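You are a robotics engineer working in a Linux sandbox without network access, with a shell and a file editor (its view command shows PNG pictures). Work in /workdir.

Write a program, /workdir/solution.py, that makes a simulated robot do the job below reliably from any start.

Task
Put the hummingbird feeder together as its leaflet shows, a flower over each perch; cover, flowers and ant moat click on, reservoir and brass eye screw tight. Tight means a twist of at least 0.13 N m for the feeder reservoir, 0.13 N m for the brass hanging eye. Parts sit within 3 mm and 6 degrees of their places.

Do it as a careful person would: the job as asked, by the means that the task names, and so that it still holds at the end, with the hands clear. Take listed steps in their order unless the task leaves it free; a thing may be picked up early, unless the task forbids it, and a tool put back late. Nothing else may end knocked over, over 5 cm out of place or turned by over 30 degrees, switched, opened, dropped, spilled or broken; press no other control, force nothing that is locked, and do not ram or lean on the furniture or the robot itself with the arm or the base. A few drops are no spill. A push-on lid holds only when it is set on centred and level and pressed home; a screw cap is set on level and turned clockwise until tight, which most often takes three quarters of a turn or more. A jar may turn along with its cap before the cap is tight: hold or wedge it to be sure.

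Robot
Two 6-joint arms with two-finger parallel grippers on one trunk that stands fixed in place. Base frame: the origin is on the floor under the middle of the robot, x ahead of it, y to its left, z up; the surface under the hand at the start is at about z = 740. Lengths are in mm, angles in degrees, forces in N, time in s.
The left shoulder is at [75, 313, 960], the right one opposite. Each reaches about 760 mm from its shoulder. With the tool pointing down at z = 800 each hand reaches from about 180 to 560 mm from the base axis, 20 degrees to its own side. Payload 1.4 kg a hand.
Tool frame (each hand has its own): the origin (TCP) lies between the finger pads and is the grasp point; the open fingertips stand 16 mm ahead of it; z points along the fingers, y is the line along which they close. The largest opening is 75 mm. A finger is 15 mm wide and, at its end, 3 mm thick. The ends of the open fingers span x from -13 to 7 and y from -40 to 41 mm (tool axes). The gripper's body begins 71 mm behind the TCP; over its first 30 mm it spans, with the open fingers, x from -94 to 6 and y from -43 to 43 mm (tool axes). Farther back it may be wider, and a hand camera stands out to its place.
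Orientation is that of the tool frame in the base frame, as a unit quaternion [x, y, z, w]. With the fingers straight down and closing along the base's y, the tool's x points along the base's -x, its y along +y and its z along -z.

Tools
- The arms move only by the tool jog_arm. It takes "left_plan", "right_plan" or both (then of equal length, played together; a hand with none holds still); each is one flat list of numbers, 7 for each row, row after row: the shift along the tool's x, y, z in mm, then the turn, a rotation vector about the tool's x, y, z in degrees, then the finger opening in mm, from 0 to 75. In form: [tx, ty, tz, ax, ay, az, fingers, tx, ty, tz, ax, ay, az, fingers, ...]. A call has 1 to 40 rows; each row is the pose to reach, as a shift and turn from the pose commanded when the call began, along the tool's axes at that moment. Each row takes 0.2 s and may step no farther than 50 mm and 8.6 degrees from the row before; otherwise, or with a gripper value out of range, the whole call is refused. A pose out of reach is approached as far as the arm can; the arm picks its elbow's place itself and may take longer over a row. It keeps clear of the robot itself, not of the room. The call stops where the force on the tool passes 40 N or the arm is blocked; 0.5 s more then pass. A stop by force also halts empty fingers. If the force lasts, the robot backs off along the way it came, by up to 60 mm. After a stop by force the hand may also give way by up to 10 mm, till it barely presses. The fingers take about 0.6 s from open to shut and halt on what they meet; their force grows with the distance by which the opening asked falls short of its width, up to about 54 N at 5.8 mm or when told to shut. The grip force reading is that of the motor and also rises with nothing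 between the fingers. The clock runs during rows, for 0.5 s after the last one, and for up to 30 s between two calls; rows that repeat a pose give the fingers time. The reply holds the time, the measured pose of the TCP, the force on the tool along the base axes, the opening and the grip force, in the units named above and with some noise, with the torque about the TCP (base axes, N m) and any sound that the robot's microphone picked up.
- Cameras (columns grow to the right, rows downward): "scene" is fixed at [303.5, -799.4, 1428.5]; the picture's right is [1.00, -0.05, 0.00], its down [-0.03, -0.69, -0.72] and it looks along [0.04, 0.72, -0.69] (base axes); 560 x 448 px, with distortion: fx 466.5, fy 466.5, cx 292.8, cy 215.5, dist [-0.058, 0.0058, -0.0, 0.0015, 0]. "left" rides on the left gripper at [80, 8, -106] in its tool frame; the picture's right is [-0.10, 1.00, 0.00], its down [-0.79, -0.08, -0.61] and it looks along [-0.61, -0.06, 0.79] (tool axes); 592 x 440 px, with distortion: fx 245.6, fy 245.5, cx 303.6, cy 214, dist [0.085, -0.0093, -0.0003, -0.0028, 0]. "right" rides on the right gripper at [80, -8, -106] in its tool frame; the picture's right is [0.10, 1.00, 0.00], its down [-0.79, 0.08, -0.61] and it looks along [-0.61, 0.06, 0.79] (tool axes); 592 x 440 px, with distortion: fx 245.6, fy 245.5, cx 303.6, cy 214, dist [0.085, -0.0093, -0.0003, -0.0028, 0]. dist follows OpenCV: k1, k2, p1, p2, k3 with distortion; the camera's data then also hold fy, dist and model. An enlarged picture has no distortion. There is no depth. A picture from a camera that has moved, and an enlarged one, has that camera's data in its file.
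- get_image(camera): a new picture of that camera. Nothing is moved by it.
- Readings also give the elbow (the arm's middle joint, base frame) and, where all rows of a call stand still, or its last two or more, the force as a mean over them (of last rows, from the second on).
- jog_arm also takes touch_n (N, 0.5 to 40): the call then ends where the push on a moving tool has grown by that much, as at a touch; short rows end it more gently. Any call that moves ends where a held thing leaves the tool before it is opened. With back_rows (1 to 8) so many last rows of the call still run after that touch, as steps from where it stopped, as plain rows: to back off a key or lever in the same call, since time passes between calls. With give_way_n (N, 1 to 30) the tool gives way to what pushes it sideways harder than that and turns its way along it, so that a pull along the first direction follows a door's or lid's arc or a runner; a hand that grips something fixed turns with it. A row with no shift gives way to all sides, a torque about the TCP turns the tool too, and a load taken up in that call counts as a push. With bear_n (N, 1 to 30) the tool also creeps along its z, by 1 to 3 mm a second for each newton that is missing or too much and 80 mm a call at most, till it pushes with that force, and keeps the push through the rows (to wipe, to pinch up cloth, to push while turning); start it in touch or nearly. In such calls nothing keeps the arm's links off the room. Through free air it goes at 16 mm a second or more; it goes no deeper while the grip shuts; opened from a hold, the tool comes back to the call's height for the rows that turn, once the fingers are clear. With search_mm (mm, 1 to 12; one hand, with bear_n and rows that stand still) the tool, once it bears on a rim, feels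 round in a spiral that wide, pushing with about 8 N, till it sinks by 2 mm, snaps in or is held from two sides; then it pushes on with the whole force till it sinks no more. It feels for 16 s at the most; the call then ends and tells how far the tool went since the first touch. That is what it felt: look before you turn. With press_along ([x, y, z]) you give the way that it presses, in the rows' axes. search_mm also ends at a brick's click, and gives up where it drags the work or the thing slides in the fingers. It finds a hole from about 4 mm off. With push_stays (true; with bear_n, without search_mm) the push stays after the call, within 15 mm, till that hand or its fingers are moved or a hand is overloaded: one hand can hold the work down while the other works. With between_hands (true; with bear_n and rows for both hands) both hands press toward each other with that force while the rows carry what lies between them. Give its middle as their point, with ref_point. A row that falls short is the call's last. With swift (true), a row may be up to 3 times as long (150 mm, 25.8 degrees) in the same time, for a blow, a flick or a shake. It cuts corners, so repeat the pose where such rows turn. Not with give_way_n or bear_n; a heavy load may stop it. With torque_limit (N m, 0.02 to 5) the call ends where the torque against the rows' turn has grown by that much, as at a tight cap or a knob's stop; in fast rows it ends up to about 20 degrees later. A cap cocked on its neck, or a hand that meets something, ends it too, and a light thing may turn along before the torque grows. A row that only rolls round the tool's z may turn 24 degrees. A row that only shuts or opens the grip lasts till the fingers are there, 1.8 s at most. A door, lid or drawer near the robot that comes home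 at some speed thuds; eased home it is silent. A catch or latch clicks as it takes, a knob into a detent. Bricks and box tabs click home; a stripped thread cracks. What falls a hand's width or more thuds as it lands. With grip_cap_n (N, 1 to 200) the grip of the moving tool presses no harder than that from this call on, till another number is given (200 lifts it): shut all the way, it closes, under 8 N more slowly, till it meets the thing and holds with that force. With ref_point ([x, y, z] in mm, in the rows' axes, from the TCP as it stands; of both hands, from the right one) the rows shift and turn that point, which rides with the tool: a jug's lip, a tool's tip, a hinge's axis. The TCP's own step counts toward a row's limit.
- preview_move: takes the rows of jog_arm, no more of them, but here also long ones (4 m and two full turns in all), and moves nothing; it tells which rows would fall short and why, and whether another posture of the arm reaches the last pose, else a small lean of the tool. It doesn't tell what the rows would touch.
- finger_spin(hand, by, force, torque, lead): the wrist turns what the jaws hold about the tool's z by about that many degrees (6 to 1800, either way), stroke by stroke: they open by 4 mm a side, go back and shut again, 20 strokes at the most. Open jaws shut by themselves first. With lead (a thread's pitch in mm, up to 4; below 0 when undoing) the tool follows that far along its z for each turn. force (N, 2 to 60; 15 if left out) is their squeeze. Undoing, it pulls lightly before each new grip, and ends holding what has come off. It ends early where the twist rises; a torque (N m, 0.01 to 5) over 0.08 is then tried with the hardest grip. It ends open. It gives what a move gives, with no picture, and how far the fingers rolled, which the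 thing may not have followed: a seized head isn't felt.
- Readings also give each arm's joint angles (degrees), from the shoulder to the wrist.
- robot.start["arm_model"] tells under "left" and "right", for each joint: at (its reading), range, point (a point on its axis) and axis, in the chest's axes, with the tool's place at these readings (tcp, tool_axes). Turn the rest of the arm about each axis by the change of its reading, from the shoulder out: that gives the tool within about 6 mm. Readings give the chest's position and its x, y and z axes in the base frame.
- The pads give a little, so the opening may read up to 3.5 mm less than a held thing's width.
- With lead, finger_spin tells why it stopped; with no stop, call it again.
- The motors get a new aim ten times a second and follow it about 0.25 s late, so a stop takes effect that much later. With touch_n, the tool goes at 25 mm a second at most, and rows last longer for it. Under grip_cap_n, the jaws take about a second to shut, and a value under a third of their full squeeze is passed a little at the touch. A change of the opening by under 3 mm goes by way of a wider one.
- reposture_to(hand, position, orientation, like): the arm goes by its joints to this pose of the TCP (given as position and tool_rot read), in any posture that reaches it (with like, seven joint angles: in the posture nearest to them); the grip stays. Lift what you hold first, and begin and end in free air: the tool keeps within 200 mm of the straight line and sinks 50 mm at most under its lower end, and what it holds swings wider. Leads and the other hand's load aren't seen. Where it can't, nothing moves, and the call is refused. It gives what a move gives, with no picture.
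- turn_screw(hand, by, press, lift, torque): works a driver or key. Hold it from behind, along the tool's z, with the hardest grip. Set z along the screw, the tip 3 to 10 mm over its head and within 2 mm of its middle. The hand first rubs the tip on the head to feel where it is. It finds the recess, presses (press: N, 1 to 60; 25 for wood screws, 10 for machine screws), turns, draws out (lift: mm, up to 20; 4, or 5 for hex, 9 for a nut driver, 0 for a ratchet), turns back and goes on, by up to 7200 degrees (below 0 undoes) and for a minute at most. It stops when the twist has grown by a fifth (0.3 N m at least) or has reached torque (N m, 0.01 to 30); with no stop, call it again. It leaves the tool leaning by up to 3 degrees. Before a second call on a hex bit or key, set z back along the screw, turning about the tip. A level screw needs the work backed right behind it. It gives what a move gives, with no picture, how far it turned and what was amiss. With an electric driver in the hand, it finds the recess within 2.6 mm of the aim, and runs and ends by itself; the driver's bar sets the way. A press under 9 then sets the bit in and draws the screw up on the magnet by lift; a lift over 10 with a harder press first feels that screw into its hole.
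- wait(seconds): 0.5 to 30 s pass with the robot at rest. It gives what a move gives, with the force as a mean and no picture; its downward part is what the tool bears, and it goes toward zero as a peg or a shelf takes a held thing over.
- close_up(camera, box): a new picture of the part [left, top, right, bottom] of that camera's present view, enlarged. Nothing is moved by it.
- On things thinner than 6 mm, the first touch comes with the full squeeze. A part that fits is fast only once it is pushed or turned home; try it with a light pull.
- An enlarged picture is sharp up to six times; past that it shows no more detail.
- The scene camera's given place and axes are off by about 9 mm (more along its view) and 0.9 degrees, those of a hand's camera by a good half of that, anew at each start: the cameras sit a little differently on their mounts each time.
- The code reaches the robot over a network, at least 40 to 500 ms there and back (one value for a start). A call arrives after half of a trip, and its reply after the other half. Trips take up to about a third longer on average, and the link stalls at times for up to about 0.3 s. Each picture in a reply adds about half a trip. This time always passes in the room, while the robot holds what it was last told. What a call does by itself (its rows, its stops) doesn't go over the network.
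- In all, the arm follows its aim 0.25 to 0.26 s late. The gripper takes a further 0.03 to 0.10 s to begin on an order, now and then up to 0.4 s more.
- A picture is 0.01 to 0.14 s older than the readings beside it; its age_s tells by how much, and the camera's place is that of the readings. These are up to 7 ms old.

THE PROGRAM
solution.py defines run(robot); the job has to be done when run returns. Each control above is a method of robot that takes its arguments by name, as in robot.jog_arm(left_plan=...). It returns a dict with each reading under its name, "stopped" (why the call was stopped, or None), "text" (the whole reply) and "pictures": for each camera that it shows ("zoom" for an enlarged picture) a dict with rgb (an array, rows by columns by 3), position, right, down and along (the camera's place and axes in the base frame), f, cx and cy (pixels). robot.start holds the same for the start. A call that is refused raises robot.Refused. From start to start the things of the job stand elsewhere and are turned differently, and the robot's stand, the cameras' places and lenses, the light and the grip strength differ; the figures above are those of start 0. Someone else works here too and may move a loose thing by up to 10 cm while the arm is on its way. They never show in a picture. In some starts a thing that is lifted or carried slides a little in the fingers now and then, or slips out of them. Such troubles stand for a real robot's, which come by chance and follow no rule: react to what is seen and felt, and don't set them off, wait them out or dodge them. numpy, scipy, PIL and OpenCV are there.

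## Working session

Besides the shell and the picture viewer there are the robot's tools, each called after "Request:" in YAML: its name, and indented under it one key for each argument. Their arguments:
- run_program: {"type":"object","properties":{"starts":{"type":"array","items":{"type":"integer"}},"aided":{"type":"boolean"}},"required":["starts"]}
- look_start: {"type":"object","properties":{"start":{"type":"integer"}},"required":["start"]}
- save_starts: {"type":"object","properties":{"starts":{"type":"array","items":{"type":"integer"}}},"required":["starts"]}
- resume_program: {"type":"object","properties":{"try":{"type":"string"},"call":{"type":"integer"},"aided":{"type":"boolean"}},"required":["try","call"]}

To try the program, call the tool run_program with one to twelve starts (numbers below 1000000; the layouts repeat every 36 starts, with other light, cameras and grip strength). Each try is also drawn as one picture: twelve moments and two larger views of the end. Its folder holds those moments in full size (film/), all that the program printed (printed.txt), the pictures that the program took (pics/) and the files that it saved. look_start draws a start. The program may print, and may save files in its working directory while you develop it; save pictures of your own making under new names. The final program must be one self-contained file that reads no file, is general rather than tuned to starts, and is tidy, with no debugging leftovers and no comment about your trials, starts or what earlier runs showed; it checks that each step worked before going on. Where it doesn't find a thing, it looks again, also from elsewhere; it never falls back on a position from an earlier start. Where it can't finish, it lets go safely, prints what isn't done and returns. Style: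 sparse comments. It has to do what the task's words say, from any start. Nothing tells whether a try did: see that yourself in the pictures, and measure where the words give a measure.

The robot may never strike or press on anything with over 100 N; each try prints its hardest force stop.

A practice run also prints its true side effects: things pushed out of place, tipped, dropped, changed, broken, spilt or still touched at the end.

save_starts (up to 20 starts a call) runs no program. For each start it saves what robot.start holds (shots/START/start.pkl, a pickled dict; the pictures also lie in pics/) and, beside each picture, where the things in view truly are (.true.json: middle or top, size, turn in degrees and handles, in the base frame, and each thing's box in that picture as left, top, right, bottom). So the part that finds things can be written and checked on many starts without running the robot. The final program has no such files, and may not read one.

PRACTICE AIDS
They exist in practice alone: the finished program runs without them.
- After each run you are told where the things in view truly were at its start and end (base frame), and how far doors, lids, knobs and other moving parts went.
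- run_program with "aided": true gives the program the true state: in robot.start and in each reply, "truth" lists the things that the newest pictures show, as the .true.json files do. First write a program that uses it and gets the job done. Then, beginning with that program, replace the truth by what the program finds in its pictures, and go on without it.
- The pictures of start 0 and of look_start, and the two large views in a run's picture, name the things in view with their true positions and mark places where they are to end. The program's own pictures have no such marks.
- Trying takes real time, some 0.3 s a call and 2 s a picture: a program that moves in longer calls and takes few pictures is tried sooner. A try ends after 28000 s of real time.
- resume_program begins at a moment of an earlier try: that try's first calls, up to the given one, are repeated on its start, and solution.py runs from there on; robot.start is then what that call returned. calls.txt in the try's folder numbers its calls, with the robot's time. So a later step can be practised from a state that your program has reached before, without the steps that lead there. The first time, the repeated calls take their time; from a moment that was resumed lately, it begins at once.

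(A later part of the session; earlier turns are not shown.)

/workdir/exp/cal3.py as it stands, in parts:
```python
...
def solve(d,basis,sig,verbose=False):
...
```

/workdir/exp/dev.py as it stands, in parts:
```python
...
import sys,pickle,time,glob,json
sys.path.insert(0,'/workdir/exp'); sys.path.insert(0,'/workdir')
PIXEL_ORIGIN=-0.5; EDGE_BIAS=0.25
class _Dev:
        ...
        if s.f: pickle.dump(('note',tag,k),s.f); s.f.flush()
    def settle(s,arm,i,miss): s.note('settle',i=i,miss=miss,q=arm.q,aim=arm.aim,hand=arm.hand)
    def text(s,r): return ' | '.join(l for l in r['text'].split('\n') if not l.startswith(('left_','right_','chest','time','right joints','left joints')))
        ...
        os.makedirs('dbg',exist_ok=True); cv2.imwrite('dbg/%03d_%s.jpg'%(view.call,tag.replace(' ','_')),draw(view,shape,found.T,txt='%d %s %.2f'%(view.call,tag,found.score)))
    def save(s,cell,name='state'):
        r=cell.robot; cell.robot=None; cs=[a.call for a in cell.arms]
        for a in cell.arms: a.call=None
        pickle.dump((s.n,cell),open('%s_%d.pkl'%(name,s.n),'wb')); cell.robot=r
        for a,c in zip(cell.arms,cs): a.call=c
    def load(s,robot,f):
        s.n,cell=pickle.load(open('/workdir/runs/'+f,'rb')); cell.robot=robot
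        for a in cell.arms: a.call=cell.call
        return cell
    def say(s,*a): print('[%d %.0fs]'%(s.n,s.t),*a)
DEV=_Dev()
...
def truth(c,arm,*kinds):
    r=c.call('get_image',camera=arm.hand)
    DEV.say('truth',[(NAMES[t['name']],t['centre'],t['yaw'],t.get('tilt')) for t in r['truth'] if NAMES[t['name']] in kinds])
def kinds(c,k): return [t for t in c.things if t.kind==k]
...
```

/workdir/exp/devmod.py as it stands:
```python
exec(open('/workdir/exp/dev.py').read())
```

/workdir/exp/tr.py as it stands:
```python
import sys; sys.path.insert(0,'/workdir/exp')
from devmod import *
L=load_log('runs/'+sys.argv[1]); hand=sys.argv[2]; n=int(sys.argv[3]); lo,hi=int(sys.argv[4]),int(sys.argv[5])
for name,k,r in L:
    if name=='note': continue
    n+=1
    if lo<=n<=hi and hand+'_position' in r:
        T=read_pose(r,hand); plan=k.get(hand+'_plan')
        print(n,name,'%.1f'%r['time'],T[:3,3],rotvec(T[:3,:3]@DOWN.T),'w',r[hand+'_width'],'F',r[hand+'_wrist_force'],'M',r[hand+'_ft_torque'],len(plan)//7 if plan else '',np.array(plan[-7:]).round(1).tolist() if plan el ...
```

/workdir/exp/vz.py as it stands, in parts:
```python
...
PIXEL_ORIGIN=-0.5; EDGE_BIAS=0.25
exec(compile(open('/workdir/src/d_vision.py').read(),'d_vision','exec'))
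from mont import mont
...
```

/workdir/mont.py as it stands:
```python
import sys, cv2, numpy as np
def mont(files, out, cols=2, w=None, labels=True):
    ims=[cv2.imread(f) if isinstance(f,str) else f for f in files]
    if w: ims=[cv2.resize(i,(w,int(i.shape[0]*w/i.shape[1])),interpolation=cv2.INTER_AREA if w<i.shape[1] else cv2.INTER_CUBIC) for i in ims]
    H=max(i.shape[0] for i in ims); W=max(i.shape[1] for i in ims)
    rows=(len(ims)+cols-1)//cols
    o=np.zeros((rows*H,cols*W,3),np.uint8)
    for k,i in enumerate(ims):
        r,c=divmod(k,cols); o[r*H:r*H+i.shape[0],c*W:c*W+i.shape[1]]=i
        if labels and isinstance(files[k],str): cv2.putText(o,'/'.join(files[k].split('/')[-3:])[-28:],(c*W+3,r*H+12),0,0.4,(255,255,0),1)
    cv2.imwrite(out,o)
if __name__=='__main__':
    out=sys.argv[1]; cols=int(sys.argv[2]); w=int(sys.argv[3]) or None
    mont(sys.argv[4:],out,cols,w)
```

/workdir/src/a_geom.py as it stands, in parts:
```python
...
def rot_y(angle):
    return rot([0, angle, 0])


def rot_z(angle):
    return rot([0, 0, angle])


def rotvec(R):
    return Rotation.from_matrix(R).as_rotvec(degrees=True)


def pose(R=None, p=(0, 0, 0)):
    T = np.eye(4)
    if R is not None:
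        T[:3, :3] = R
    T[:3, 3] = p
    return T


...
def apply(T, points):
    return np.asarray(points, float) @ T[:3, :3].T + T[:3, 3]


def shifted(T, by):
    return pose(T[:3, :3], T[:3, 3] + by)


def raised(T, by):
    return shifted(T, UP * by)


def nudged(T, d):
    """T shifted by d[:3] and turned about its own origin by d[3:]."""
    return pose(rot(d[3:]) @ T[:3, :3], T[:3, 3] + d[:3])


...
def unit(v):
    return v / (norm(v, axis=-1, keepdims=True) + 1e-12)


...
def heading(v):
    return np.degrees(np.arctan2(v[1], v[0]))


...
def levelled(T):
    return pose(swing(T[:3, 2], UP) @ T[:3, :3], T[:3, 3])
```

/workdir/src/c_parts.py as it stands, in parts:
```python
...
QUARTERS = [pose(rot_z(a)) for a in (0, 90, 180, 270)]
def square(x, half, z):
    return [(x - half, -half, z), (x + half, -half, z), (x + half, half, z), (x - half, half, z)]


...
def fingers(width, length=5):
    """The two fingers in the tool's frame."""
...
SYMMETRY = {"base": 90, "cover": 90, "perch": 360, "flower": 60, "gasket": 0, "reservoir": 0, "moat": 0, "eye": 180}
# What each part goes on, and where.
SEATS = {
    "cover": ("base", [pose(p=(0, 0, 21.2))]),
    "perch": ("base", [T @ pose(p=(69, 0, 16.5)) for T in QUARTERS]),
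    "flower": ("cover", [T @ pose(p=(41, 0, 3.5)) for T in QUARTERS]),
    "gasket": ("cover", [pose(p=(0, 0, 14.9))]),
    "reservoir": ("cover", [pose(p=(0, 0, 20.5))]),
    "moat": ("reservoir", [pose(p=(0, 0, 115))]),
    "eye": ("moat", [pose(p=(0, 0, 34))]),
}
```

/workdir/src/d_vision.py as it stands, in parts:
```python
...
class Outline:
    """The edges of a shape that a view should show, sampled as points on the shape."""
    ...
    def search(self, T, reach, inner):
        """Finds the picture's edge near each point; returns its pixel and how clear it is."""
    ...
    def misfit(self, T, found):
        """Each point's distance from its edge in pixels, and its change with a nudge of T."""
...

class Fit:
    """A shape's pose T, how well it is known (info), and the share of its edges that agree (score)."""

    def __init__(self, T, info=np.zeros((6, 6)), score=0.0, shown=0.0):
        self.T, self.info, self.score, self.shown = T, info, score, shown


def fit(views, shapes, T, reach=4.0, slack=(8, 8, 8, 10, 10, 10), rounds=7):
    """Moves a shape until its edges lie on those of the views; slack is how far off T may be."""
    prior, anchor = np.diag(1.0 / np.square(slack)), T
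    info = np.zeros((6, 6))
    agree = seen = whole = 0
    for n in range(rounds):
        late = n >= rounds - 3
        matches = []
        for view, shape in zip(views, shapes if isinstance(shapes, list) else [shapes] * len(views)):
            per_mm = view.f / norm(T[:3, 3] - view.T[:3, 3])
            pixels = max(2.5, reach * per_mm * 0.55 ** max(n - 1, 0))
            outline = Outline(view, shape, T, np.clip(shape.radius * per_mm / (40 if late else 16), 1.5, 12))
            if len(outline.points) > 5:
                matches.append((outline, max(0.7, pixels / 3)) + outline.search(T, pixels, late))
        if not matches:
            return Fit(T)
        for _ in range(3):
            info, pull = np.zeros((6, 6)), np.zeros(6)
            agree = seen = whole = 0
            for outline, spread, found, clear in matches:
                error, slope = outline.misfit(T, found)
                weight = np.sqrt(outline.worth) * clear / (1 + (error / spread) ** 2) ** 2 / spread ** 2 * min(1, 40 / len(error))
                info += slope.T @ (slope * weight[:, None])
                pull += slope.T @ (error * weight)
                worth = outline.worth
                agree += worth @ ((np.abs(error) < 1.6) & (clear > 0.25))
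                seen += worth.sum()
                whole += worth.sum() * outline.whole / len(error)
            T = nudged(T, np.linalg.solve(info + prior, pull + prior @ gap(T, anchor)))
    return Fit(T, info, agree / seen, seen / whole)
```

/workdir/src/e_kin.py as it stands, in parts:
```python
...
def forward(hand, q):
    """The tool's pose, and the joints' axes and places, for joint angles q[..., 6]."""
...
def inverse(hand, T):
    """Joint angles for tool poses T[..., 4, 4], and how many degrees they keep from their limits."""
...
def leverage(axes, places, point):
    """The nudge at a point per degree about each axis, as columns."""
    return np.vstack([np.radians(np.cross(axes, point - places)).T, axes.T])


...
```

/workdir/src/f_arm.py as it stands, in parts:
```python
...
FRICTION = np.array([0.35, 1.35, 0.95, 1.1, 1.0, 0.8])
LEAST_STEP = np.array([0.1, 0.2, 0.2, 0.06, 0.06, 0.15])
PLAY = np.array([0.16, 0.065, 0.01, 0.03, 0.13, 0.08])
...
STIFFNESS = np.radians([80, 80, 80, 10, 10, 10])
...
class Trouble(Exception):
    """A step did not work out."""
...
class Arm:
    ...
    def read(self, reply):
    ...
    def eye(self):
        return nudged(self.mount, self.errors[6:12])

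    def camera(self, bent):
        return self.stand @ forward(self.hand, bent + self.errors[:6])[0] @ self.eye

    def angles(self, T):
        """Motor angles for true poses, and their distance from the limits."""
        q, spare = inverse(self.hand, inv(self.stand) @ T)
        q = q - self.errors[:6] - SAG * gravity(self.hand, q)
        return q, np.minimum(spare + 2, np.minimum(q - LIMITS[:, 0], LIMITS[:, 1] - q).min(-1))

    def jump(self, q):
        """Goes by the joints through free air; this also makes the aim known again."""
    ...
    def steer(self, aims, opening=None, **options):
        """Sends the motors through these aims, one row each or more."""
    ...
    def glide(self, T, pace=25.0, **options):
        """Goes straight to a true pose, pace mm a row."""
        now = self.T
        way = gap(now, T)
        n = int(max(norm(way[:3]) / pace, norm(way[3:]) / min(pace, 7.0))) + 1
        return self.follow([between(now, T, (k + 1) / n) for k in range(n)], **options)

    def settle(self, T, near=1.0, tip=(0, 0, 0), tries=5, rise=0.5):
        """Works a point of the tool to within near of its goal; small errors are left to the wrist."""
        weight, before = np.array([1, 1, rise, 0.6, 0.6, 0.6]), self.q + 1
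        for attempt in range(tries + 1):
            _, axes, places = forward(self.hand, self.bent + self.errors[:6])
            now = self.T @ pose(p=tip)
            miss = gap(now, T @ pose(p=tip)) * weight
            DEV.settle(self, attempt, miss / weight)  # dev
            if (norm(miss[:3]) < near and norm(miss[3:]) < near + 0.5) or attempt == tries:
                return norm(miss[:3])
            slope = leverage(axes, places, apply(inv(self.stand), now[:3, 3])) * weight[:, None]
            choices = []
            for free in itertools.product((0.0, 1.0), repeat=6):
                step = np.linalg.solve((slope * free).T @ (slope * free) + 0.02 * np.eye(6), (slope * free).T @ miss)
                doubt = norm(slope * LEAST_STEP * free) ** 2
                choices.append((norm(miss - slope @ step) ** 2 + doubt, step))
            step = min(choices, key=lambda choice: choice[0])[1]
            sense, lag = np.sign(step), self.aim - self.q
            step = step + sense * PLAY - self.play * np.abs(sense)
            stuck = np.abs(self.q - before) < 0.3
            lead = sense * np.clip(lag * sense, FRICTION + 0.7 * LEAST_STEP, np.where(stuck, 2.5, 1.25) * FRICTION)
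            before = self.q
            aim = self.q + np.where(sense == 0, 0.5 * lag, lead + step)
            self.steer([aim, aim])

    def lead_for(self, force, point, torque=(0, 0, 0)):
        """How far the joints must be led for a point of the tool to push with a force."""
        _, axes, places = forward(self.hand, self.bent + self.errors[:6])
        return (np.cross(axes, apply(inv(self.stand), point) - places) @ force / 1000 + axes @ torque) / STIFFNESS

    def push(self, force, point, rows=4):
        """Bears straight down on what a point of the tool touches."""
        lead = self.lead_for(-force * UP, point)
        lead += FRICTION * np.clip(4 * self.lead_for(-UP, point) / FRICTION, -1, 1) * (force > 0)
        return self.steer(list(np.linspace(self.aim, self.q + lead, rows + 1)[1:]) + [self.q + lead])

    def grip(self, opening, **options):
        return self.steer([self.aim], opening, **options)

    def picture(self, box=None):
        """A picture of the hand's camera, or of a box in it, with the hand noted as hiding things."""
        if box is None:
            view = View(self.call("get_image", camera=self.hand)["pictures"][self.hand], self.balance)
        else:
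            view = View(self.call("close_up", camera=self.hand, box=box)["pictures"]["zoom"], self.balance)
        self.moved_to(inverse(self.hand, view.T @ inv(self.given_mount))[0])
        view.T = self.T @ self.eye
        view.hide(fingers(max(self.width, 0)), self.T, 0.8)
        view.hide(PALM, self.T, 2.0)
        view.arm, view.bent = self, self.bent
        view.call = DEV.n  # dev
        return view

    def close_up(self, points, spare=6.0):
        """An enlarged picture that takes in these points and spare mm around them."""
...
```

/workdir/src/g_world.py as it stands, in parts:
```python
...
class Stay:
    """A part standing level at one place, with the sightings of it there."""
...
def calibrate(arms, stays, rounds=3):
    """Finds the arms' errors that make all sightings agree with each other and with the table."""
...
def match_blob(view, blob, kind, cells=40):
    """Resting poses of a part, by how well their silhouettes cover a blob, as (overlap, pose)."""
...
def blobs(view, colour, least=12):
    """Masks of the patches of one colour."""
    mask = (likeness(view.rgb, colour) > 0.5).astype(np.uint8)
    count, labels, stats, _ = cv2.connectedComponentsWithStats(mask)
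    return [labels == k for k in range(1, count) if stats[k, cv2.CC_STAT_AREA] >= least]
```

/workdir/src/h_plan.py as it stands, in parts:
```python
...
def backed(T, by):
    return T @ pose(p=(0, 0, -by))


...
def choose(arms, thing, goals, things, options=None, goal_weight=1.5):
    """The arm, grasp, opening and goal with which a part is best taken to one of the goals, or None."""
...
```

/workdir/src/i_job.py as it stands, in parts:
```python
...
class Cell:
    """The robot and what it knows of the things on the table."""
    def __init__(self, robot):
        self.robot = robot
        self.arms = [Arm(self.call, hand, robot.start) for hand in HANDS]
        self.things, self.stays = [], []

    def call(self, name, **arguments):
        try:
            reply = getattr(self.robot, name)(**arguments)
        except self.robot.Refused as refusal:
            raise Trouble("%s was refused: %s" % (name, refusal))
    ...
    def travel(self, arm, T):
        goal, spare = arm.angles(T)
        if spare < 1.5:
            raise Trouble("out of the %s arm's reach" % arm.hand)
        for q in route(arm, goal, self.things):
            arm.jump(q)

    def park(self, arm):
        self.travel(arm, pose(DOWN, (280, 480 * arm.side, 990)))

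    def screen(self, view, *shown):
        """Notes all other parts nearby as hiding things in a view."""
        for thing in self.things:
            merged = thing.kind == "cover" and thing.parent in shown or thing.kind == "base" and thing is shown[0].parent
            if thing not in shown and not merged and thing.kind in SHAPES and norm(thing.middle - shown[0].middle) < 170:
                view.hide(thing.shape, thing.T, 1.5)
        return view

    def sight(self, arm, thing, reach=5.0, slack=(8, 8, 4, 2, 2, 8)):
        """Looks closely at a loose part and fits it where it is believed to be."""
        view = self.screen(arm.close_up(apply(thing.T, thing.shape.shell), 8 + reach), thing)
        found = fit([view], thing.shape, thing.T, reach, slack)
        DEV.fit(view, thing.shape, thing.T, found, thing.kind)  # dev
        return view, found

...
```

View /workdir/tmp/p.png

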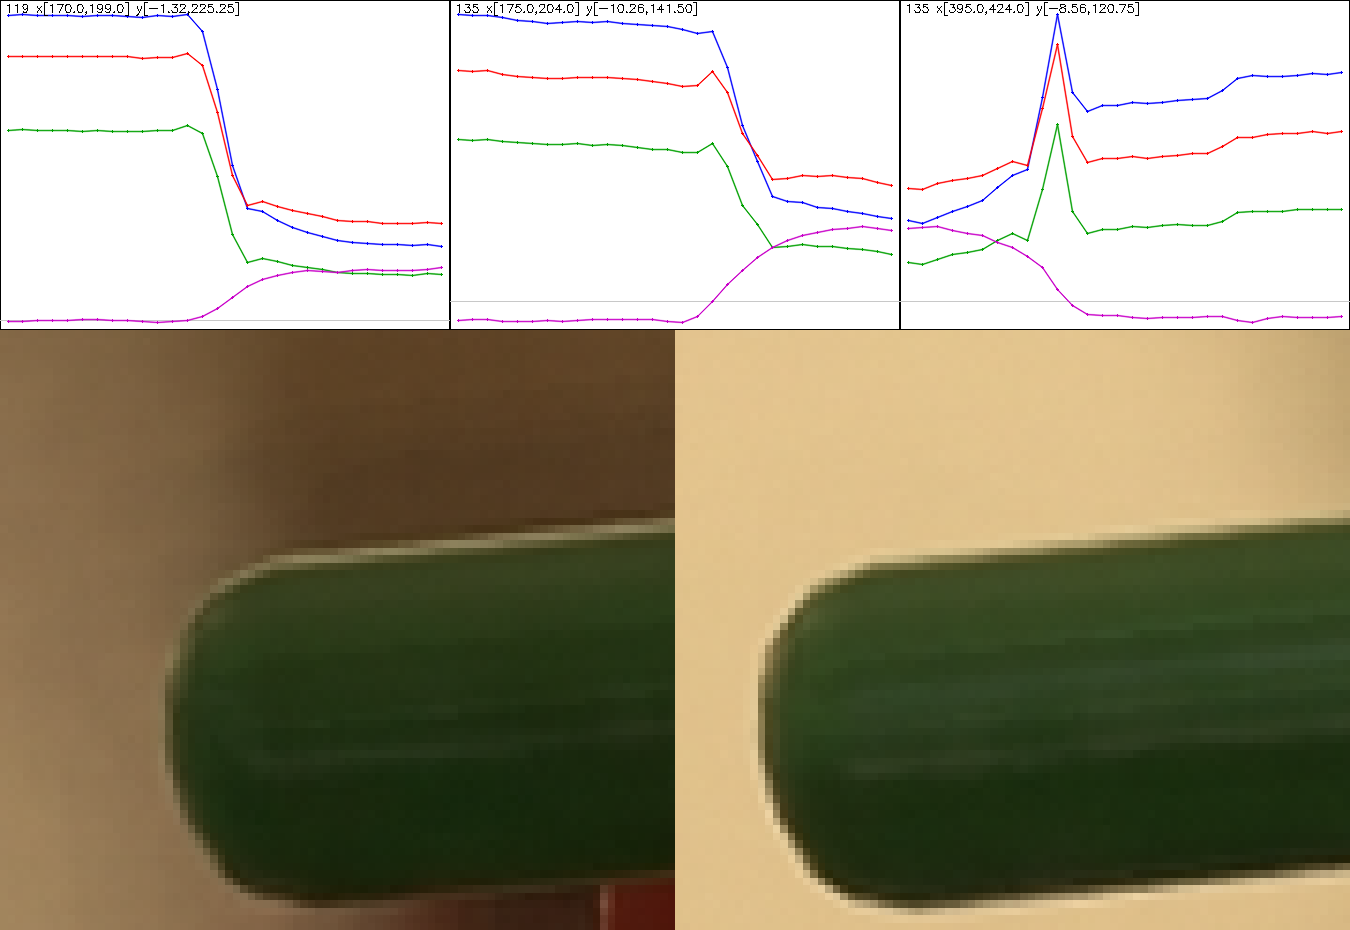

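```bash
cd /workdir
python3 - <<'E'
p='/workdir/src/d_vision.py'; s=open(p).read()
i=s.index('class Fit:')
s=s[:i]+'''class Fit:
    """A shape's pose T, how well it is known (info), and the share of its edges that agree (score)."""

    def __init__(self, T, info=np.zeros((6, 6)), score=0.0, shown=0.0):
        self.T, self.info, self.score, self.shown = T, info, score, shown

    def blend(self, T, spread):
        """The pose that best agrees with the fit and with T, which is known to within spread."""
        prior = np.diag(1.0 / np.square(spread))
        return nudged(self.T, np.linalg.solve(self.info + prior, prior @ gap(self.T, T)))


def fit(views, shapes, T, reach=4.0, slack=(8, 8, 8, 10, 10, 10), rounds=7):
    """Moves a shape until its edges lie on those of the views; slack is how far off T may be.

    A glossy rim makes a part look thinner or thicker, so the outline may also swell by some tenths of a mm.
    """
    prior, anchor, swell = np.diag(1.0 / np.square(np.r_[slack, 0.2])), T, 0.0
    for n in range(rounds):
        late = n >= rounds - 3
        matches = []
        for view, shape in zip(views, shapes if isinstance(shapes, list) else [shapes] * len(views)):
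            per_mm = view.f / norm(T[:3, 3] - view.T[:3, 3])
            pixels = max(2.5, per_mm * max(0.55, reach * 0.55 ** max(n - 1, 0)))
            outline = Outline(view, shape, T, np.clip(shape.radius * per_mm / (40 if late else 16), 1.5, 12))
            if len(outline.points) > 5:
                matches.append((outline, per_mm, pixels / 3) + outline.search(T, pixels, late))
        if not matches:
            return Fit(T)
        for _ in range(3):
            info, pull = np.zeros((7, 7)), np.zeros(7)
            agree = seen = whole = 0
            for outline, per_mm, spread, found, clear in matches:
                error, slope = outline.misfit(T, found)
                error, slope = error - swell * per_mm * outline.outer, np.c_[slope, per_mm * outline.outer]
                worth = outline.worth
                weight = np.sqrt(worth) * clear / (1 + (error / spread) ** 2) ** 2 / spread ** 2 * min(1, 40 / len(error))
                info += slope.T @ (slope * weight[:, None])
                pull += slope.T @ (error * weight)
                agree += worth @ ((np.abs(error) < max(1.6, 0.3 * per_mm)) & (clear > 0.25))
                seen += worth.sum()
                whole += worth.sum() * outline.whole / len(error)
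            step = np.linalg.solve(info + prior, pull + prior @ np.r_[gap(T, anchor), -swell])
            T, swell = nudged(T, step[:6]), swell + step[6]
    info = info[:6, :6] - np.outer(info[6, :6], info[6, :6]) / (info[6, 6] + prior[6, 6])
    return Fit(T, info, agree / seen, seen / whole)


'''
open(p,'w').write(s)

p='/workdir/src/f_arm.py'; s=open(p).read()
i=s.index('    def settle('); j=s.index('    def lead_for(')
s=s[:i]+'''    def slopes(self, point):
        _, axes, places = forward(self.hand, self.bent + self.errors[:6])
        return leverage(axes, places, apply(inv(self.stand), point))

    def settle(self, T, near=1.0, tip=(0, 0, 0), tries=5, rise=0.5):
        """Works a point of the tool to within near of its goal; small errors are left to the wrist.

        With no weight on rise, it is only put on the arc along which the shoulder alone takes it there.
        """
        weight, before = np.array([1, 1, rise, 0.6, 0.6, 0.6]), self.q + 1
        for attempt in range(tries + 1):
            now = self.T @ pose(p=tip)
            miss, slope = gap(now, T @ pose(p=tip)), self.slopes(now[:3, 3])
            if not rise:
                arc = slope[:, 1] / slope[2, 1]
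                miss, slope = miss - arc * miss[2], slope - np.outer(arc, slope[2])
            DEV.settle(self, attempt, miss)  # dev
            miss, slope = miss * weight, slope * weight[:, None]
            if (norm(miss[:3]) < near and norm(miss[3:]) < near + 0.7) or attempt == tries:
                return norm(miss[:3])
            choices = []
            for free in itertools.product((0.0, 1.0), repeat=6):
                step = np.linalg.solve((slope * free).T @ (slope * free) + 0.02 * np.eye(6), (slope * free).T @ miss)
                doubt = norm(slope * LEAST_STEP * free) ** 2
                choices.append((norm(miss - slope @ step) ** 2 + doubt, np.round(step, 6)))
            step = min(choices, key=lambda choice: choice[0])[1]
            sense, lag = np.sign(step), self.aim - self.q
            step = step + sense * PLAY - self.play * np.abs(sense)
            stuck = np.abs(self.q - before) < 0.3
            lead = sense * np.clip(lag * sense, FRICTION + 0.7 * LEAST_STEP, np.where(stuck, 2.5, 1.25) * FRICTION)
            before = self.q
            aim = self.q + np.where(sense == 0, 0.5 * lag, lead + step)
            self.steer([aim, aim])

    def dip(self, by, point):
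        """Lowers a point of the tool, or lifts it, by the shoulder alone."""
        step = -by / self.slopes(point)[2, 1]
        aim = self.q + 0.4 * np.clip(self.aim - self.q, -FRICTION, FRICTION)
        aim[1] = self.q[1] + np.sign(step) * FRICTION[1]
        return self.steer([aim + np.eye(6)[1] * step * share for share in (0, 0.33, 0.67, 1)])

'''+s[j:]
s=s.replace('''        _, axes, places = forward(self.hand, self.bent + self.errors[:6])
        return (np.cross(axes, apply(inv(self.stand), point) - places) @ force / 1000 + axes @ torque) / STIFFNESS
''','''        return np.r_[np.degrees(force) / 1000, torque] @ self.slopes(point) / STIFFNESS
''')
s=s.replace('''        view.call = DEV.n  # dev
''','''        DEV.view(view)  # dev
''')
open(p,'w').write(s)

p='/workdir/src/c_parts.py'; s=open(p).read()
i=s.index('# What each part goes on')
s=s[:i]+'''# What each part goes on, and where.
SEATS = {
    "cover": ("base", [pose(p=(0, 0, 21.2))]),
    "perch": ("base", [T @ pose(p=(69, 0, 16.5)) for T in QUARTERS]),
    "flower": ("cover", [T @ pose(p=(41, 0, 3.5)) for T in QUARTERS]),
    "gasket": ("cover", [pose(p=(0, 0, 14.9))]),
    "reservoir": ("cover", [pose(p=(0, 0, 20.5))]),
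    "moat": ("reservoir", [pose(p=(0, 0, 115))]),
    "eye": ("moat", [pose(p=(0, 0, 34))]),
}
# How far above its seat a part meets the rim of its hole.
ENTRY = {"cover": 6.8, "perch": 11.5, "flower": 9, "gasket": 18.1, "reservoir": 12.5, "moat": 9, "eye": 8}


'''
open(p,'w').write(s)

p='/workdir/src/i_job.py'; s=open(p).read()
i=s.index('    def sight(')
s=s[:i]+'''    def sight(self, arm, thing, reach=4.0):
        """Looks closely at a part that is about where it is believed to be, and corrects its place."""
        view = self.screen(arm.close_up(apply(thing.T, thing.shape.shell), 8 + reach), thing)
        found = fit([view], thing.shape, thing.T, reach, (8, 8, 3, 1.5, 1.5, 8))
        DEV.fit(view, thing.shape, thing.T, found, thing.kind)  # dev
        if found.score > 0.55:
            self.note(view, thing, found)
        return found.score > 0.55

    def note(self, view, thing, found):
        """Takes a fit as a part's place and, if it stands level, learns the arm's errors from it."""
        level = thing.kind in ("base", "cover", "moat", "gasket") and found.T[2, 2] > 0.98
        if level and found.score > 0.75 and found.shown > 0.5:
            if thing.stay is None:
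                thing.stay = Stay(found.T)
                self.stays.append(thing.stay)
            thing.stay.add(view, found)
            calibrate(self.arms, self.stays)
            found.T = view.arm.camera(view.bent) @ inv(view.T) @ found.T
        rest = levelled(found.T) if level else found.T
        low = apply(rest, thing.shape.shell)[:, 2].min() - TABLE
        if abs(low) < 4:
            found.T = found.blend(raised(rest, -low), (99, 99, 0.6, *[0.25 if level else 5] * 2, 99))
        thing.put(found.T)

    def identify(self, arm, thing, spare=25):
        """Finds anew how a loose part lies, near where it is believed to be."""
        view = self.screen(arm.close_up(apply(thing.T, thing.shape.shell), spare), thing)
        patches = blobs(view, thing.shape.colour, 150)
        matches = sorted((m for blob in patches for m in match_blob(view, blob, thing.kind)[:4]),
                         key=lambda m: norm(m[1][:2, 3] - thing.T[:2, 3]) / 300 - m[0])[:4]
        fits = [fit([view], thing.shape, T, 4, (8, 8, 5, 4, 4, 8)) for overlap, T in matches]
        found = max(fits, key=lambda found: found.score, default=Fit(thing.T))
        DEV.say("identify", np.array([m[0] for m in matches]), np.array([f.score for f in fits]))  # dev
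        DEV.fit(view, thing.shape, thing.T, found, thing.kind)  # dev
        self.note(view, thing, found)

    def check_hold(self, arm, reach=3.0):
        """Finds how the load sits in the fingers."""
        thing = arm.load
        view = arm.close_up(apply(thing.T, thing.shape.shell), 10)
        view.T = arm.eye
        found = fit([view], thing.shape, thing.pose, reach, (2, 1, 1.5, 2, 4, 2))
        DEV.fit(view, thing.shape, thing.pose, found, "held " + thing.kind)  # dev
        if found.score > 0.45:
            thing.pose = found.T
        return found

    def take(self, arm, thing, grasp, opening):
        arm.opening = opening
        self.travel(arm, backed(thing.T @ grasp.T, 55))
        arm.steer([arm.aim] * 3, opening)
        self.sight(arm, thing)
        at = thing.T @ grasp.T
        arm.glide(backed(at, 12), rest=1)
        arm.settle(backed(at, 12), 2.0, tries=2)
        arm.glide(at, 8)
        arm.settle(at, 1.2, tries=3, rise=1.0)
        DEV.say("at grasp", gap(arm.T, at))  # dev
        arm.grip(0)
        DEV.say("gripped", arm.width)  # dev
        thing.put(thing.T, hand=arm)
        thing.pose[1, 3] -= apply(thing.pose, grasp.T[:3, 3])[1]
        thing.stay, arm.load = None, thing
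        arm.glide(raised(arm.T, 45), 15, rest=1)
        return self.check_hold(arm)

    def release(self, arm, opening):
        thing = arm.load
        thing.put(thing.T)
        arm.load = None
        arm.grip(opening)

    def enter(self, arm, parent, seat, deep=4.0):
        """Starts the load into its hole. After a miss it lifts a little and lands on the likeliest spot left."""
        part, entry, base = arm.load, ENTRY[arm.load.kind], self.base

        def hand_at(height, aside=(0, 0)):
            return shifted(parent.T @ seat, (*aside, height)) @ inv(part.pose)

        def offset():
            return apply(arm.T, tip) - apply(parent.T @ seat, foot)

        foot = np.array([0, 0, part.shape.shell[:, 2].min()])
        tip = apply(part.pose, foot)
        self.travel(arm, hand_at(entry + 32))
        arm.steer([arm.aim] * 2)
        self.sight(arm, base)
        arm.glide(hand_at(entry + 5), 10, rest=1)
        arm.settle(hand_at(entry + 4.5), 1.5, tip, tries=3)
        spots = np.array(list(itertools.product(np.arange(-5, 5.1, 0.25), repeat=2)))
        misses = []
        for attempt in range(14):
            self.sight(arm, base, 3)
            chance = np.exp(-norm(spots, axis=1) ** 2 / 1.2) + 0.03 * np.exp(-norm(spots, axis=1) ** 2 / 12)
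            for miss in misses:
                chance *= 1 - 0.9 * np.exp(-(norm(spots - miss, axis=1) / 1.0) ** 4)
            chance = cv2.GaussianBlur(chance.reshape(41, 41), (0, 0), 2.5)
            aside = spots[np.argmax(chance)]
            arm.settle(hand_at(entry, aside), 0.35, tip, tries=4, rise=0)
            hover = offset()
            arm.dip(hover[2] - entry + 1.5, apply(arm.T, tip))
            landed = offset()
            reply = arm.glide(raised(arm.T, min(entry - deep - 2 - landed[2], -2)), 2, rest=1)
            base.stay = None
            DEV.say("peck", aside, "hover", hover, "landed", landed, "then", offset(), arm.force, DEV.text(reply))  # dev
            if offset()[2] < entry - deep + 0.5:
                return
            early = offset()[2] + 0.4 - entry
            misses.append(landed[:2])
            if attempt == 0 and abs(early) < 3.5:
                ray = apply(arm.T, tip) - (arm.T @ arm.eye)[:3, 3]
                error = early * np.r_[0.8 * ray[:2] / -ray[2], -1]
                part.put(shifted(part.T, error), hand=arm)
                tip, misses = apply(part.pose, foot), [landed[:2] + error[:2]]
            rim = max(offset()[2], entry)
            for _ in range(3):
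                if offset()[2] < rim + 1.5:
                    arm.dip(offset()[2] - rim - 3, apply(arm.T, tip))
        raise Trouble("the %s did not find its hole" % part.kind)
'''
s=s.replace('''        self.things, self.stays = [], []
''','''        self.things, self.stays = [], []

    @property
    def base(self):
        return next(thing for thing in self.things if thing.kind == "base")
''')
open(p,'w').write(s)
p='/workdir/exp/dev.py'; s=open(p).read()
s=s.replace("    def save(s","    def view(s,v): v.call=s.n; s.note('view',call=s.n,T=v.T,bent=v.bent,hand=v.arm.hand,tool=v.arm.T,width=v.arm.width)\n    def save(s")
open(p,'w').write(s)
E
cat > solution.py <<'E'
import sys; sys.path.insert(0,'/workdir/exp')
from devmod import *
def do(c,part,parent,seats,arms):
    arm=arms[0]; d=unit((part.T[:3,3]-arm.shoulder)*(1,1,0))
    c.travel(arm,pose(rot_z(heading(d))@rot_y(-15)@DOWN,part.T[:3,3]-50*d+(0,0,110))); arm.steer([arm.aim]*3)
    c.identify(arm,part)
    goals=[parent.T@S@pose(rot_z(a)) for S in seats for a in range(0,360,SYMMETRY[part.kind] or 30)]
    arm,grasp,opening,goal=choose(arms,part,goals,c.things)
    seat=inv(parent.T)@goal
    c.take(arm,part,grasp,opening); DEV.say('hold',gap(inv(grasp.T),part.pose))
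    c.enter(arm,parent,seat); goal=parent.T@seat
    r=arm.glide(raised(arm.T,goal[2,3]-part.T[2,3]-1),3,rest=1); DEV.say('down',gap(goal,part.T),arm.force,DEV.text(r))
    for F in (5,12,0):
        r=arm.push(F,part.T[:3,3]); DEV.say(F,gap(goal,part.T),arm.force,DEV.text(r))
    c.release(arm,grasp.width+10); arm.glide(raised(arm.T,50),15,rest=2)
    part.put(goal,parent=parent); truth(c,arm,'base',part.kind); DEV.save(c)
    return seat
@guarded
def run(robot):
    c=DEV.load(robot,'014_start16/state_149.pkl'); L,R=c.arms
    base,cover=c.base,kinds(c,'cover')[0]; P=kinds(c,'perch'); F=kinds(c,'flower')
    P[0].put(c.goal,parent=base); c.park(L)
    free=list(SEATS['flower'][1])
    for f in F[1:3]:
        s=do(c,f,cover,free,[R]); free=[S for S in free if norm(S[:3,3]-s[:3,3])>5]
    free=[S for S in SEATS['perch'][1] if norm(S[:3,3]-P[0].pose[:3,3])>15]
    for p in (P[3],P[1]):
        s=do(c,p,base,free,[R]); free=[S for S in free if norm(S[:3,3]-s[:3,3])>5]
E
```

```text
(no output)
```

Request:
resume_program:
  try: "014_start16"
  call: 149
  aided: true

```text
start 16: the program ran to its end; ended at 158 s after 5 calls; force stops 0; side effects: none; picture: runs/016_start16/film.png
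truly, at the start (base frame, mm): feeder base middle [362.0, 79.0, 754.0], turned 97.0 degrees; perch middle [529.0, 115.0, 747.0], turned 142.0 degrees; perch middle [247.0, -322.0, 747.0], turned -159.0 degrees; perch middle [560.0, -436.0, 747.0], turned -37.0 degrees; perch middle [344.0, -81.0, 747.0], turned -113.0 degrees; rubber gasket middle [273.0, 432.0, 743.0], turned 176.0 degrees; feeder cover middle [323.0, 260.0, 756.0], turned 79.0 degrees; feeder flower middle [556.0, -189.0, 750.0], turned -103.0 degrees; feeder flower middle [293.0, -41.0, 750.0], turned -83.0 degrees; feeder flower middle [275.0, -141.0, 750.0], turned -54.0 degrees; feeder flower middle [310.0, -425.0, 750.0], turned -51.0 degrees; feeder reservoir middle [488.0, 355.0, 802.0], turned -74.0 degrees; ant moat middle [439.0, 434.0, 761.0], turned 172.0 degrees; brass hanging eye middle [219.0, 141.0, 761.0], turned 171.0 degrees; drying board middle [395.0, -235.0, 749.0], turned -90.0 degrees; bottle stand middle [485.0, 250.0, 748.0], turned -90.0 degrees
truly, at the end (base frame, mm): feeder base middle [361.0, 77.0, 754.0], turned 97.0 degrees; perch middle [350.0, 161.0, 757.0], turned 97.0 degrees; perch middle [344.0, -81.0, 747.0], turned -113.0 degrees; rubber gasket middle [273.0, 432.0, 743.0], turned 176.0 degrees; feeder cover middle [361.0, 77.0, 778.0], turned -82.0 degrees; feeder flower middle [556.0, -189.0, 750.0], turned -103.0 degrees; feeder flower middle [293.0, -41.0, 750.0], turned -83.0 degrees; feeder flower middle [275.0, -141.0, 750.0], turned -54.0 degrees; feeder reservoir middle [488.0, 355.0, 802.0], turned -74.0 degrees; ant moat middle [439.0, 434.0, 761.0], turned 172.0 degrees; brass hanging eye middle [219.0, 141.0, 761.0], turned 171.0 degrees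; drying board middle [395.0, -235.0, 749.0], turned -90.0 degrees; bottle stand middle [485.0, 250.0, 748.0], turned -90.0 degrees
[153 156s] identify [0.62 0.63 0.63 0.63] [0.3  0.33 0.38 0.5 ]
[153 156s] fit flower score 0.50 shown 1.00 [ 19.51  12.09   5.29  45.08 -34.87 -27.4 ]
[153 156s] choose flower 1059 10 5.0 ('right', 20, 49)
[153 156s] CRASH Trouble('reposture_to was refused: it found no way there; nothing moved') call:19 < jump:84 < travel:31 < take:94 < do:10 < run:25 < run:55
[153 156s] cpu 3.142023298
```

```bash
cd /workdir; grep -v "^.*fit base" runs/016_start16/printed.txt | cut -c1-220 | head -60
```

```text
[153 156s] identify [0.62 0.63 0.63 0.63] [0.3  0.33 0.38 0.5 ]
[153 156s] fit flower score 0.50 shown 1.00 [ 19.51  12.09   5.29  45.08 -34.87 -27.4 ]
[153 156s] choose flower 1059 10 5.0 ('right', 20, 49)
[153 156s] CRASH Trouble('reposture_to was refused: it found no way there; nothing moved') call:19 < jump:84 < travel:31 < take:94 < do:10 < run:25 < run:55
[153 156s] cpu 3.142023298
```

```bash
cd /workdir; python3 mont.py tmp/m.png 2 592 runs/016_start16/dbg/153*.jpg $(ls runs/016_start16/film/* | tail -1); cat runs/016_start16/calls.txt | tail -6 | cut -c1-300;  python3 exp/tr.py 016_start16 right 149 150 155
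```

```text
148 151.5 s jog_arm
149 151.6 s get_image
150 153.2 s reposture_to
151 155.0 s reposture_to
152 156.2 s jog_arm
153 156.2 s close_up
150 reposture_to 153.2 [ 276.2 -479.1  995.1] [-0.34  0.8   4.59] w 75.1 F [1.0, 0.1, -0.4] M [0.0, -0.01, -0.01]   {} 
151 reposture_to 155.0 [254.9 -84.  844.8] [  5.   -11.67  53.23] w 75.1 F [0.8, 0.7, 1.2] M [-0.02, 0.06, 0.01]   {} 
152 jog_arm 156.2 [257.  -80.3 844.6] [  5.59 -12.61  52.47] w 75.1 F [1.1, 1.5, 0.5] M [-0.04, 0.0, -0.02] 3 [0.0, 0.0, 0.0, 0.0, 0.0, 0.0, 75.0] {} 
```

View /workdir/tmp/m.png

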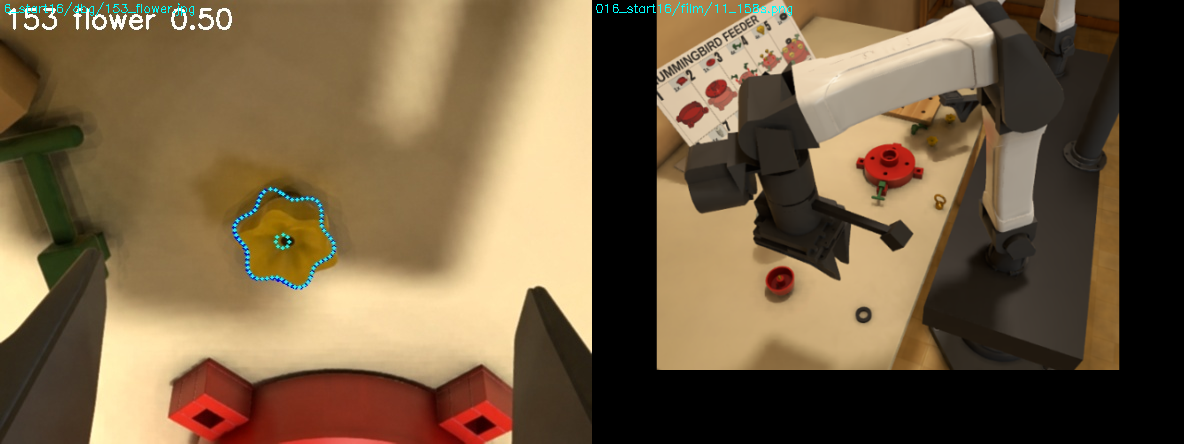

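```bash
cd /workdir; cat > solution.py <<'E'
import sys; sys.path.insert(0,'/workdir/exp')
from devmod import *
@guarded
def run(robot):
    c=Cell(robot); L,R=c.arms
    R.jump(R.angles(pose(DOWN,[300,-480,990]))[0]); a=L
    for name,Rt,p0,d in [('cam in',DOWN,(330,100,770),(-1,0,0)),('cam out',rot_z(180)@DOWN,(330,100,770),(-1,0,0)),('cam in y300',DOWN,(330,300,770),(-1,0,0)),('cam -y',rot_z(90)@DOWN,(330,100,770),(-1,0,0)),('cam +y',rot_z(-90)@DOWN,(330,100,770),(-1,0,0)),('cam in z850',DOWN,(330,100,850),(-1,0,0)),('cam in z950',DOWN,(330,100,950),(-1,0,0)),('y 0',DOWN,(330,0,770),(-1,0,0)),('y 500',DOWN,(330,500,770),(-1,0,0))]:
        a.jump(a.angles(pose(Rt if name!='cam out' else rot_z(-150)@DOWN,(330,p0[1],960)))[0]); T0=forward(a.hand,a.aim)[0]
        poses=[pose(T0[:3,:3],np.array(p0)+np.array(d)*s) for s in range(0,260,10)]
        plan=[float(x) for T in poses for D in [inv(T0)@T] for x in (*D[:3,3],*rotvec(D[:3,:3]),75)]
        r=robot.preview_move(left_plan=plan)
        k=[i for i,T in enumerate(poses) if a.angles(T)[1]<0]
        print(name,'my limit row',k[:1],r['text'][:330].replace('\n',' | '))
E
```

```text
(no output)
```

Request:
run_program:
  starts: [16]

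```text
start 16: the program ran to its end; ended at 6 s after 8 calls; force stops 0; side effects: none; picture: runs/017_start16/film.png
truly, at the start (base frame, mm): feeder base middle [362.0, 79.0, 754.0], turned 97.0 degrees; perch middle [529.0, 115.0, 747.0], turned 142.0 degrees; perch middle [247.0, -322.0, 747.0], turned -159.0 degrees; perch middle [560.0, -436.0, 747.0], turned -37.0 degrees; perch middle [344.0, -81.0, 747.0], turned -113.0 degrees; rubber gasket middle [273.0, 432.0, 743.0], turned 176.0 degrees; feeder cover middle [323.0, 260.0, 756.0], turned 79.0 degrees; feeder flower middle [556.0, -189.0, 750.0], turned -103.0 degrees; feeder flower middle [293.0, -41.0, 750.0], turned -83.0 degrees; feeder flower middle [275.0, -141.0, 750.0], turned -54.0 degrees; feeder flower middle [310.0, -425.0, 750.0], turned -51.0 degrees; feeder reservoir middle [488.0, 355.0, 802.0], turned -74.0 degrees; ant moat middle [439.0, 434.0, 761.0], turned 172.0 degrees; brass hanging eye middle [219.0, 141.0, 761.0], turned 171.0 degrees; drying board middle [395.0, -235.0, 749.0], turned -90.0 degrees; bottle stand middle [485.0, 250.0, 748.0], turned -90.0 degrees
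truly, at the end (base frame, mm): feeder base middle [362.0, 79.0, 754.0], turned 97.0 degrees; perch middle [529.0, 115.0, 747.0], turned 142.0 degrees; perch middle [247.0, -322.0, 747.0], turned -159.0 degrees; perch middle [560.0, -436.0, 747.0], turned -37.0 degrees; perch middle [344.0, -81.0, 747.0], turned -113.0 degrees; rubber gasket middle [273.0, 432.0, 743.0], turned 176.0 degrees; feeder cover middle [323.0, 260.0, 756.0], turned 79.0 degrees; feeder flower middle [556.0, -189.0, 750.0], turned -103.0 degrees; feeder flower middle [293.0, -41.0, 750.0], turned -83.0 degrees; feeder flower middle [275.0, -141.0, 750.0], turned -54.0 degrees; feeder flower middle [310.0, -425.0, 750.0], turned -51.0 degrees; feeder reservoir middle [488.0, 355.0, 802.0], turned -74.0 degrees; ant moat middle [439.0, 434.0, 761.0], turned 172.0 degrees; brass hanging eye middle [219.0, 141.0, 761.0], turned 171.0 degrees; bottle stand middle [485.0, 250.0, 748.0], turned -90.0 degrees; drying board middle [395.0, -235.0, 749.0], turned -90.0 degrees
cam in my limit row [] left hand would fall short: row 18, 19, 20, 21, 22, 23, 24, 25, 26 (row 18: the arm would meet the robot's body; short by 12.0 mm and 0.0 degrees; no clear posture reaches the last pose from here)
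cam out my limit row [] left hand would fall short: row 7, 8, 9, 10, 11, 12, 13, 14, 15, 16, 17, 18, 19, 20, 21, 22, 23, 24, 25, 26 (row 7: the arm would meet the robot's body; short by 7.0 mm and 0.0 degrees; no clear posture reaches the last pose from here)
cam in y300 my limit row [23] left hand would fall short: row 14, 15, 16, 17, 18, 19, 20, 21, 22, 23, 24, 25, 26 (row 14: the arm would meet the robot's body; short by 8.0 mm and 0.0 degrees; no clear posture reaches the last pose from here)
[4 6s] CRASH Trouble('reposture_to was refused: it found no way there; nothing moved') call:19 < jump:84 < run:8 < run:55
[4 6s] cpu 1.263026898
```

```bash
cd /workdir; cat runs/017_start16/printed.txt | cut -c1-400 | head -12
```

```text
cam in my limit row [] left hand would fall short: row 18, 19, 20, 21, 22, 23, 24, 25, 26 (row 18: the arm would meet the robot's body; short by 12.0 mm and 0.0 degrees; no clear posture reaches the last pose from here)
cam out my limit row [] left hand would fall short: row 7, 8, 9, 10, 11, 12, 13, 14, 15, 16, 17, 18, 19, 20, 21, 22, 23, 24, 25, 26 (row 7: the arm would meet the robot's body; short by 7.0 mm and 0.0 degrees; no clear posture reaches the last pose from here)
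cam in y300 my limit row [23] left hand would fall short: row 14, 15, 16, 17, 18, 19, 20, 21, 22, 23, 24, 25, 26 (row 14: the arm would meet the robot's body; short by 8.0 mm and 0.0 degrees; no clear posture reaches the last pose from here)
[4 6s] CRASH Trouble('reposture_to was refused: it found no way there; nothing moved') call:19 < jump:84 < run:8 < run:55
[4 6s] cpu 1.263026898
```

```bash
cd /workdir; cat > solution.py <<'E'
import sys; sys.path.insert(0,'/workdir/exp')
from devmod import *
import re
@guarded
def run(robot):
    c=Cell(robot); L,R=c.arms
    R.jump(R.angles(pose(DOWN,[300,-480,990]))[0]); a=L
    a.jump(a.angles(pose(DOWN,(400,250,900)))[0]); T0=forward(a.hand,a.aim)[0]
    rng=np.random.default_rng(1); out=[]
    while len(out)<260:
        y=rng.uniform(-120,650); z=rng.choice([755,755,780,820,870,920,980]); p0=np.array([rng.uniform(340,400),y,z])
        Rt=rot_z(heading(np.array([260,y-300])))@rot([rng.normal(0,15),rng.normal(-5,18),0])@rot_z(rng.uniform(-118,118))@DOWN
        poses=[pose(Rt,p0-(s,0,0)) for s in range(0,300,10)]
        q,sp=inverse('left',np.array(poses)); 
        if sp[0]<3: continue
        n=np.argmax(sp<1) if (sp<1).any() else len(sp)
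        if n<8: continue
        poses=list(forward('left',np.linspace(a.aim,q[0],7)[1:-1])[0])+poses[:n]
        plan=[float(x) for T in poses for D in [inv(T0)@T] for x in (*D[:3,3],*rotvec(D[:3,:3]),75)]
        try: t=robot.preview_move(left_plan=plan)['text']
        except robot.Refused as e: continue
        out.append((np.array(poses),t))
    pickle.dump(out,open('probes.pkl','wb'))
E
```

```text
(no output)
```

Request:
run_program:
  starts: [16]

```text
start 16: the program ran to its end; ended at 24 s after 262 calls; force stops 0; side effects: none; picture: runs/018_start16/film.png
truly, at the start (base frame, mm): feeder base middle [362.0, 79.0, 754.0], turned 97.0 degrees; perch middle [529.0, 115.0, 747.0], turned 142.0 degrees; perch middle [247.0, -322.0, 747.0], turned -159.0 degrees; perch middle [560.0, -436.0, 747.0], turned -37.0 degrees; perch middle [344.0, -81.0, 747.0], turned -113.0 degrees; rubber gasket middle [273.0, 432.0, 743.0], turned 176.0 degrees; feeder cover middle [323.0, 260.0, 756.0], turned 79.0 degrees; feeder flower middle [556.0, -189.0, 750.0], turned -103.0 degrees; feeder flower middle [293.0, -41.0, 750.0], turned -83.0 degrees; feeder flower middle [275.0, -141.0, 750.0], turned -54.0 degrees; feeder flower middle [310.0, -425.0, 750.0], turned -51.0 degrees; feeder reservoir middle [488.0, 355.0, 802.0], turned -74.0 degrees; ant moat middle [439.0, 434.0, 761.0], turned 172.0 degrees; brass hanging eye middle [219.0, 141.0, 761.0], turned 171.0 degrees; drying board middle [395.0, -235.0, 749.0], turned -90.0 degrees; bottle stand middle [485.0, 250.0, 748.0], turned -90.0 degrees
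truly, at the end (base frame, mm): feeder base middle [362.0, 79.0, 754.0], turned 97.0 degrees; perch middle [529.0, 115.0, 747.0], turned 142.0 degrees; perch middle [247.0, -322.0, 747.0], turned -159.0 degrees; perch middle [560.0, -436.0, 747.0], turned -37.0 degrees; perch middle [344.0, -81.0, 747.0], turned -113.0 degrees; rubber gasket middle [273.0, 432.0, 743.0], turned 176.0 degrees; feeder cover middle [323.0, 260.0, 756.0], turned 79.0 degrees; feeder flower middle [556.0, -189.0, 750.0], turned -103.0 degrees; feeder flower middle [293.0, -41.0, 750.0], turned -83.0 degrees; feeder flower middle [275.0, -141.0, 750.0], turned -54.0 degrees; feeder flower middle [310.0, -425.0, 750.0], turned -51.0 degrees; feeder reservoir middle [488.0, 355.0, 802.0], turned -74.0 degrees; ant moat middle [439.0, 434.0, 761.0], turned 172.0 degrees; brass hanging eye middle [219.0, 141.0, 761.0], turned 171.0 degrees; bottle stand middle [485.0, 250.0, 748.0], turned -90.0 degrees; drying board middle [395.0, -235.0, 749.0], turned -90.0 degrees
[2 3s] cpu 3.70216101
```

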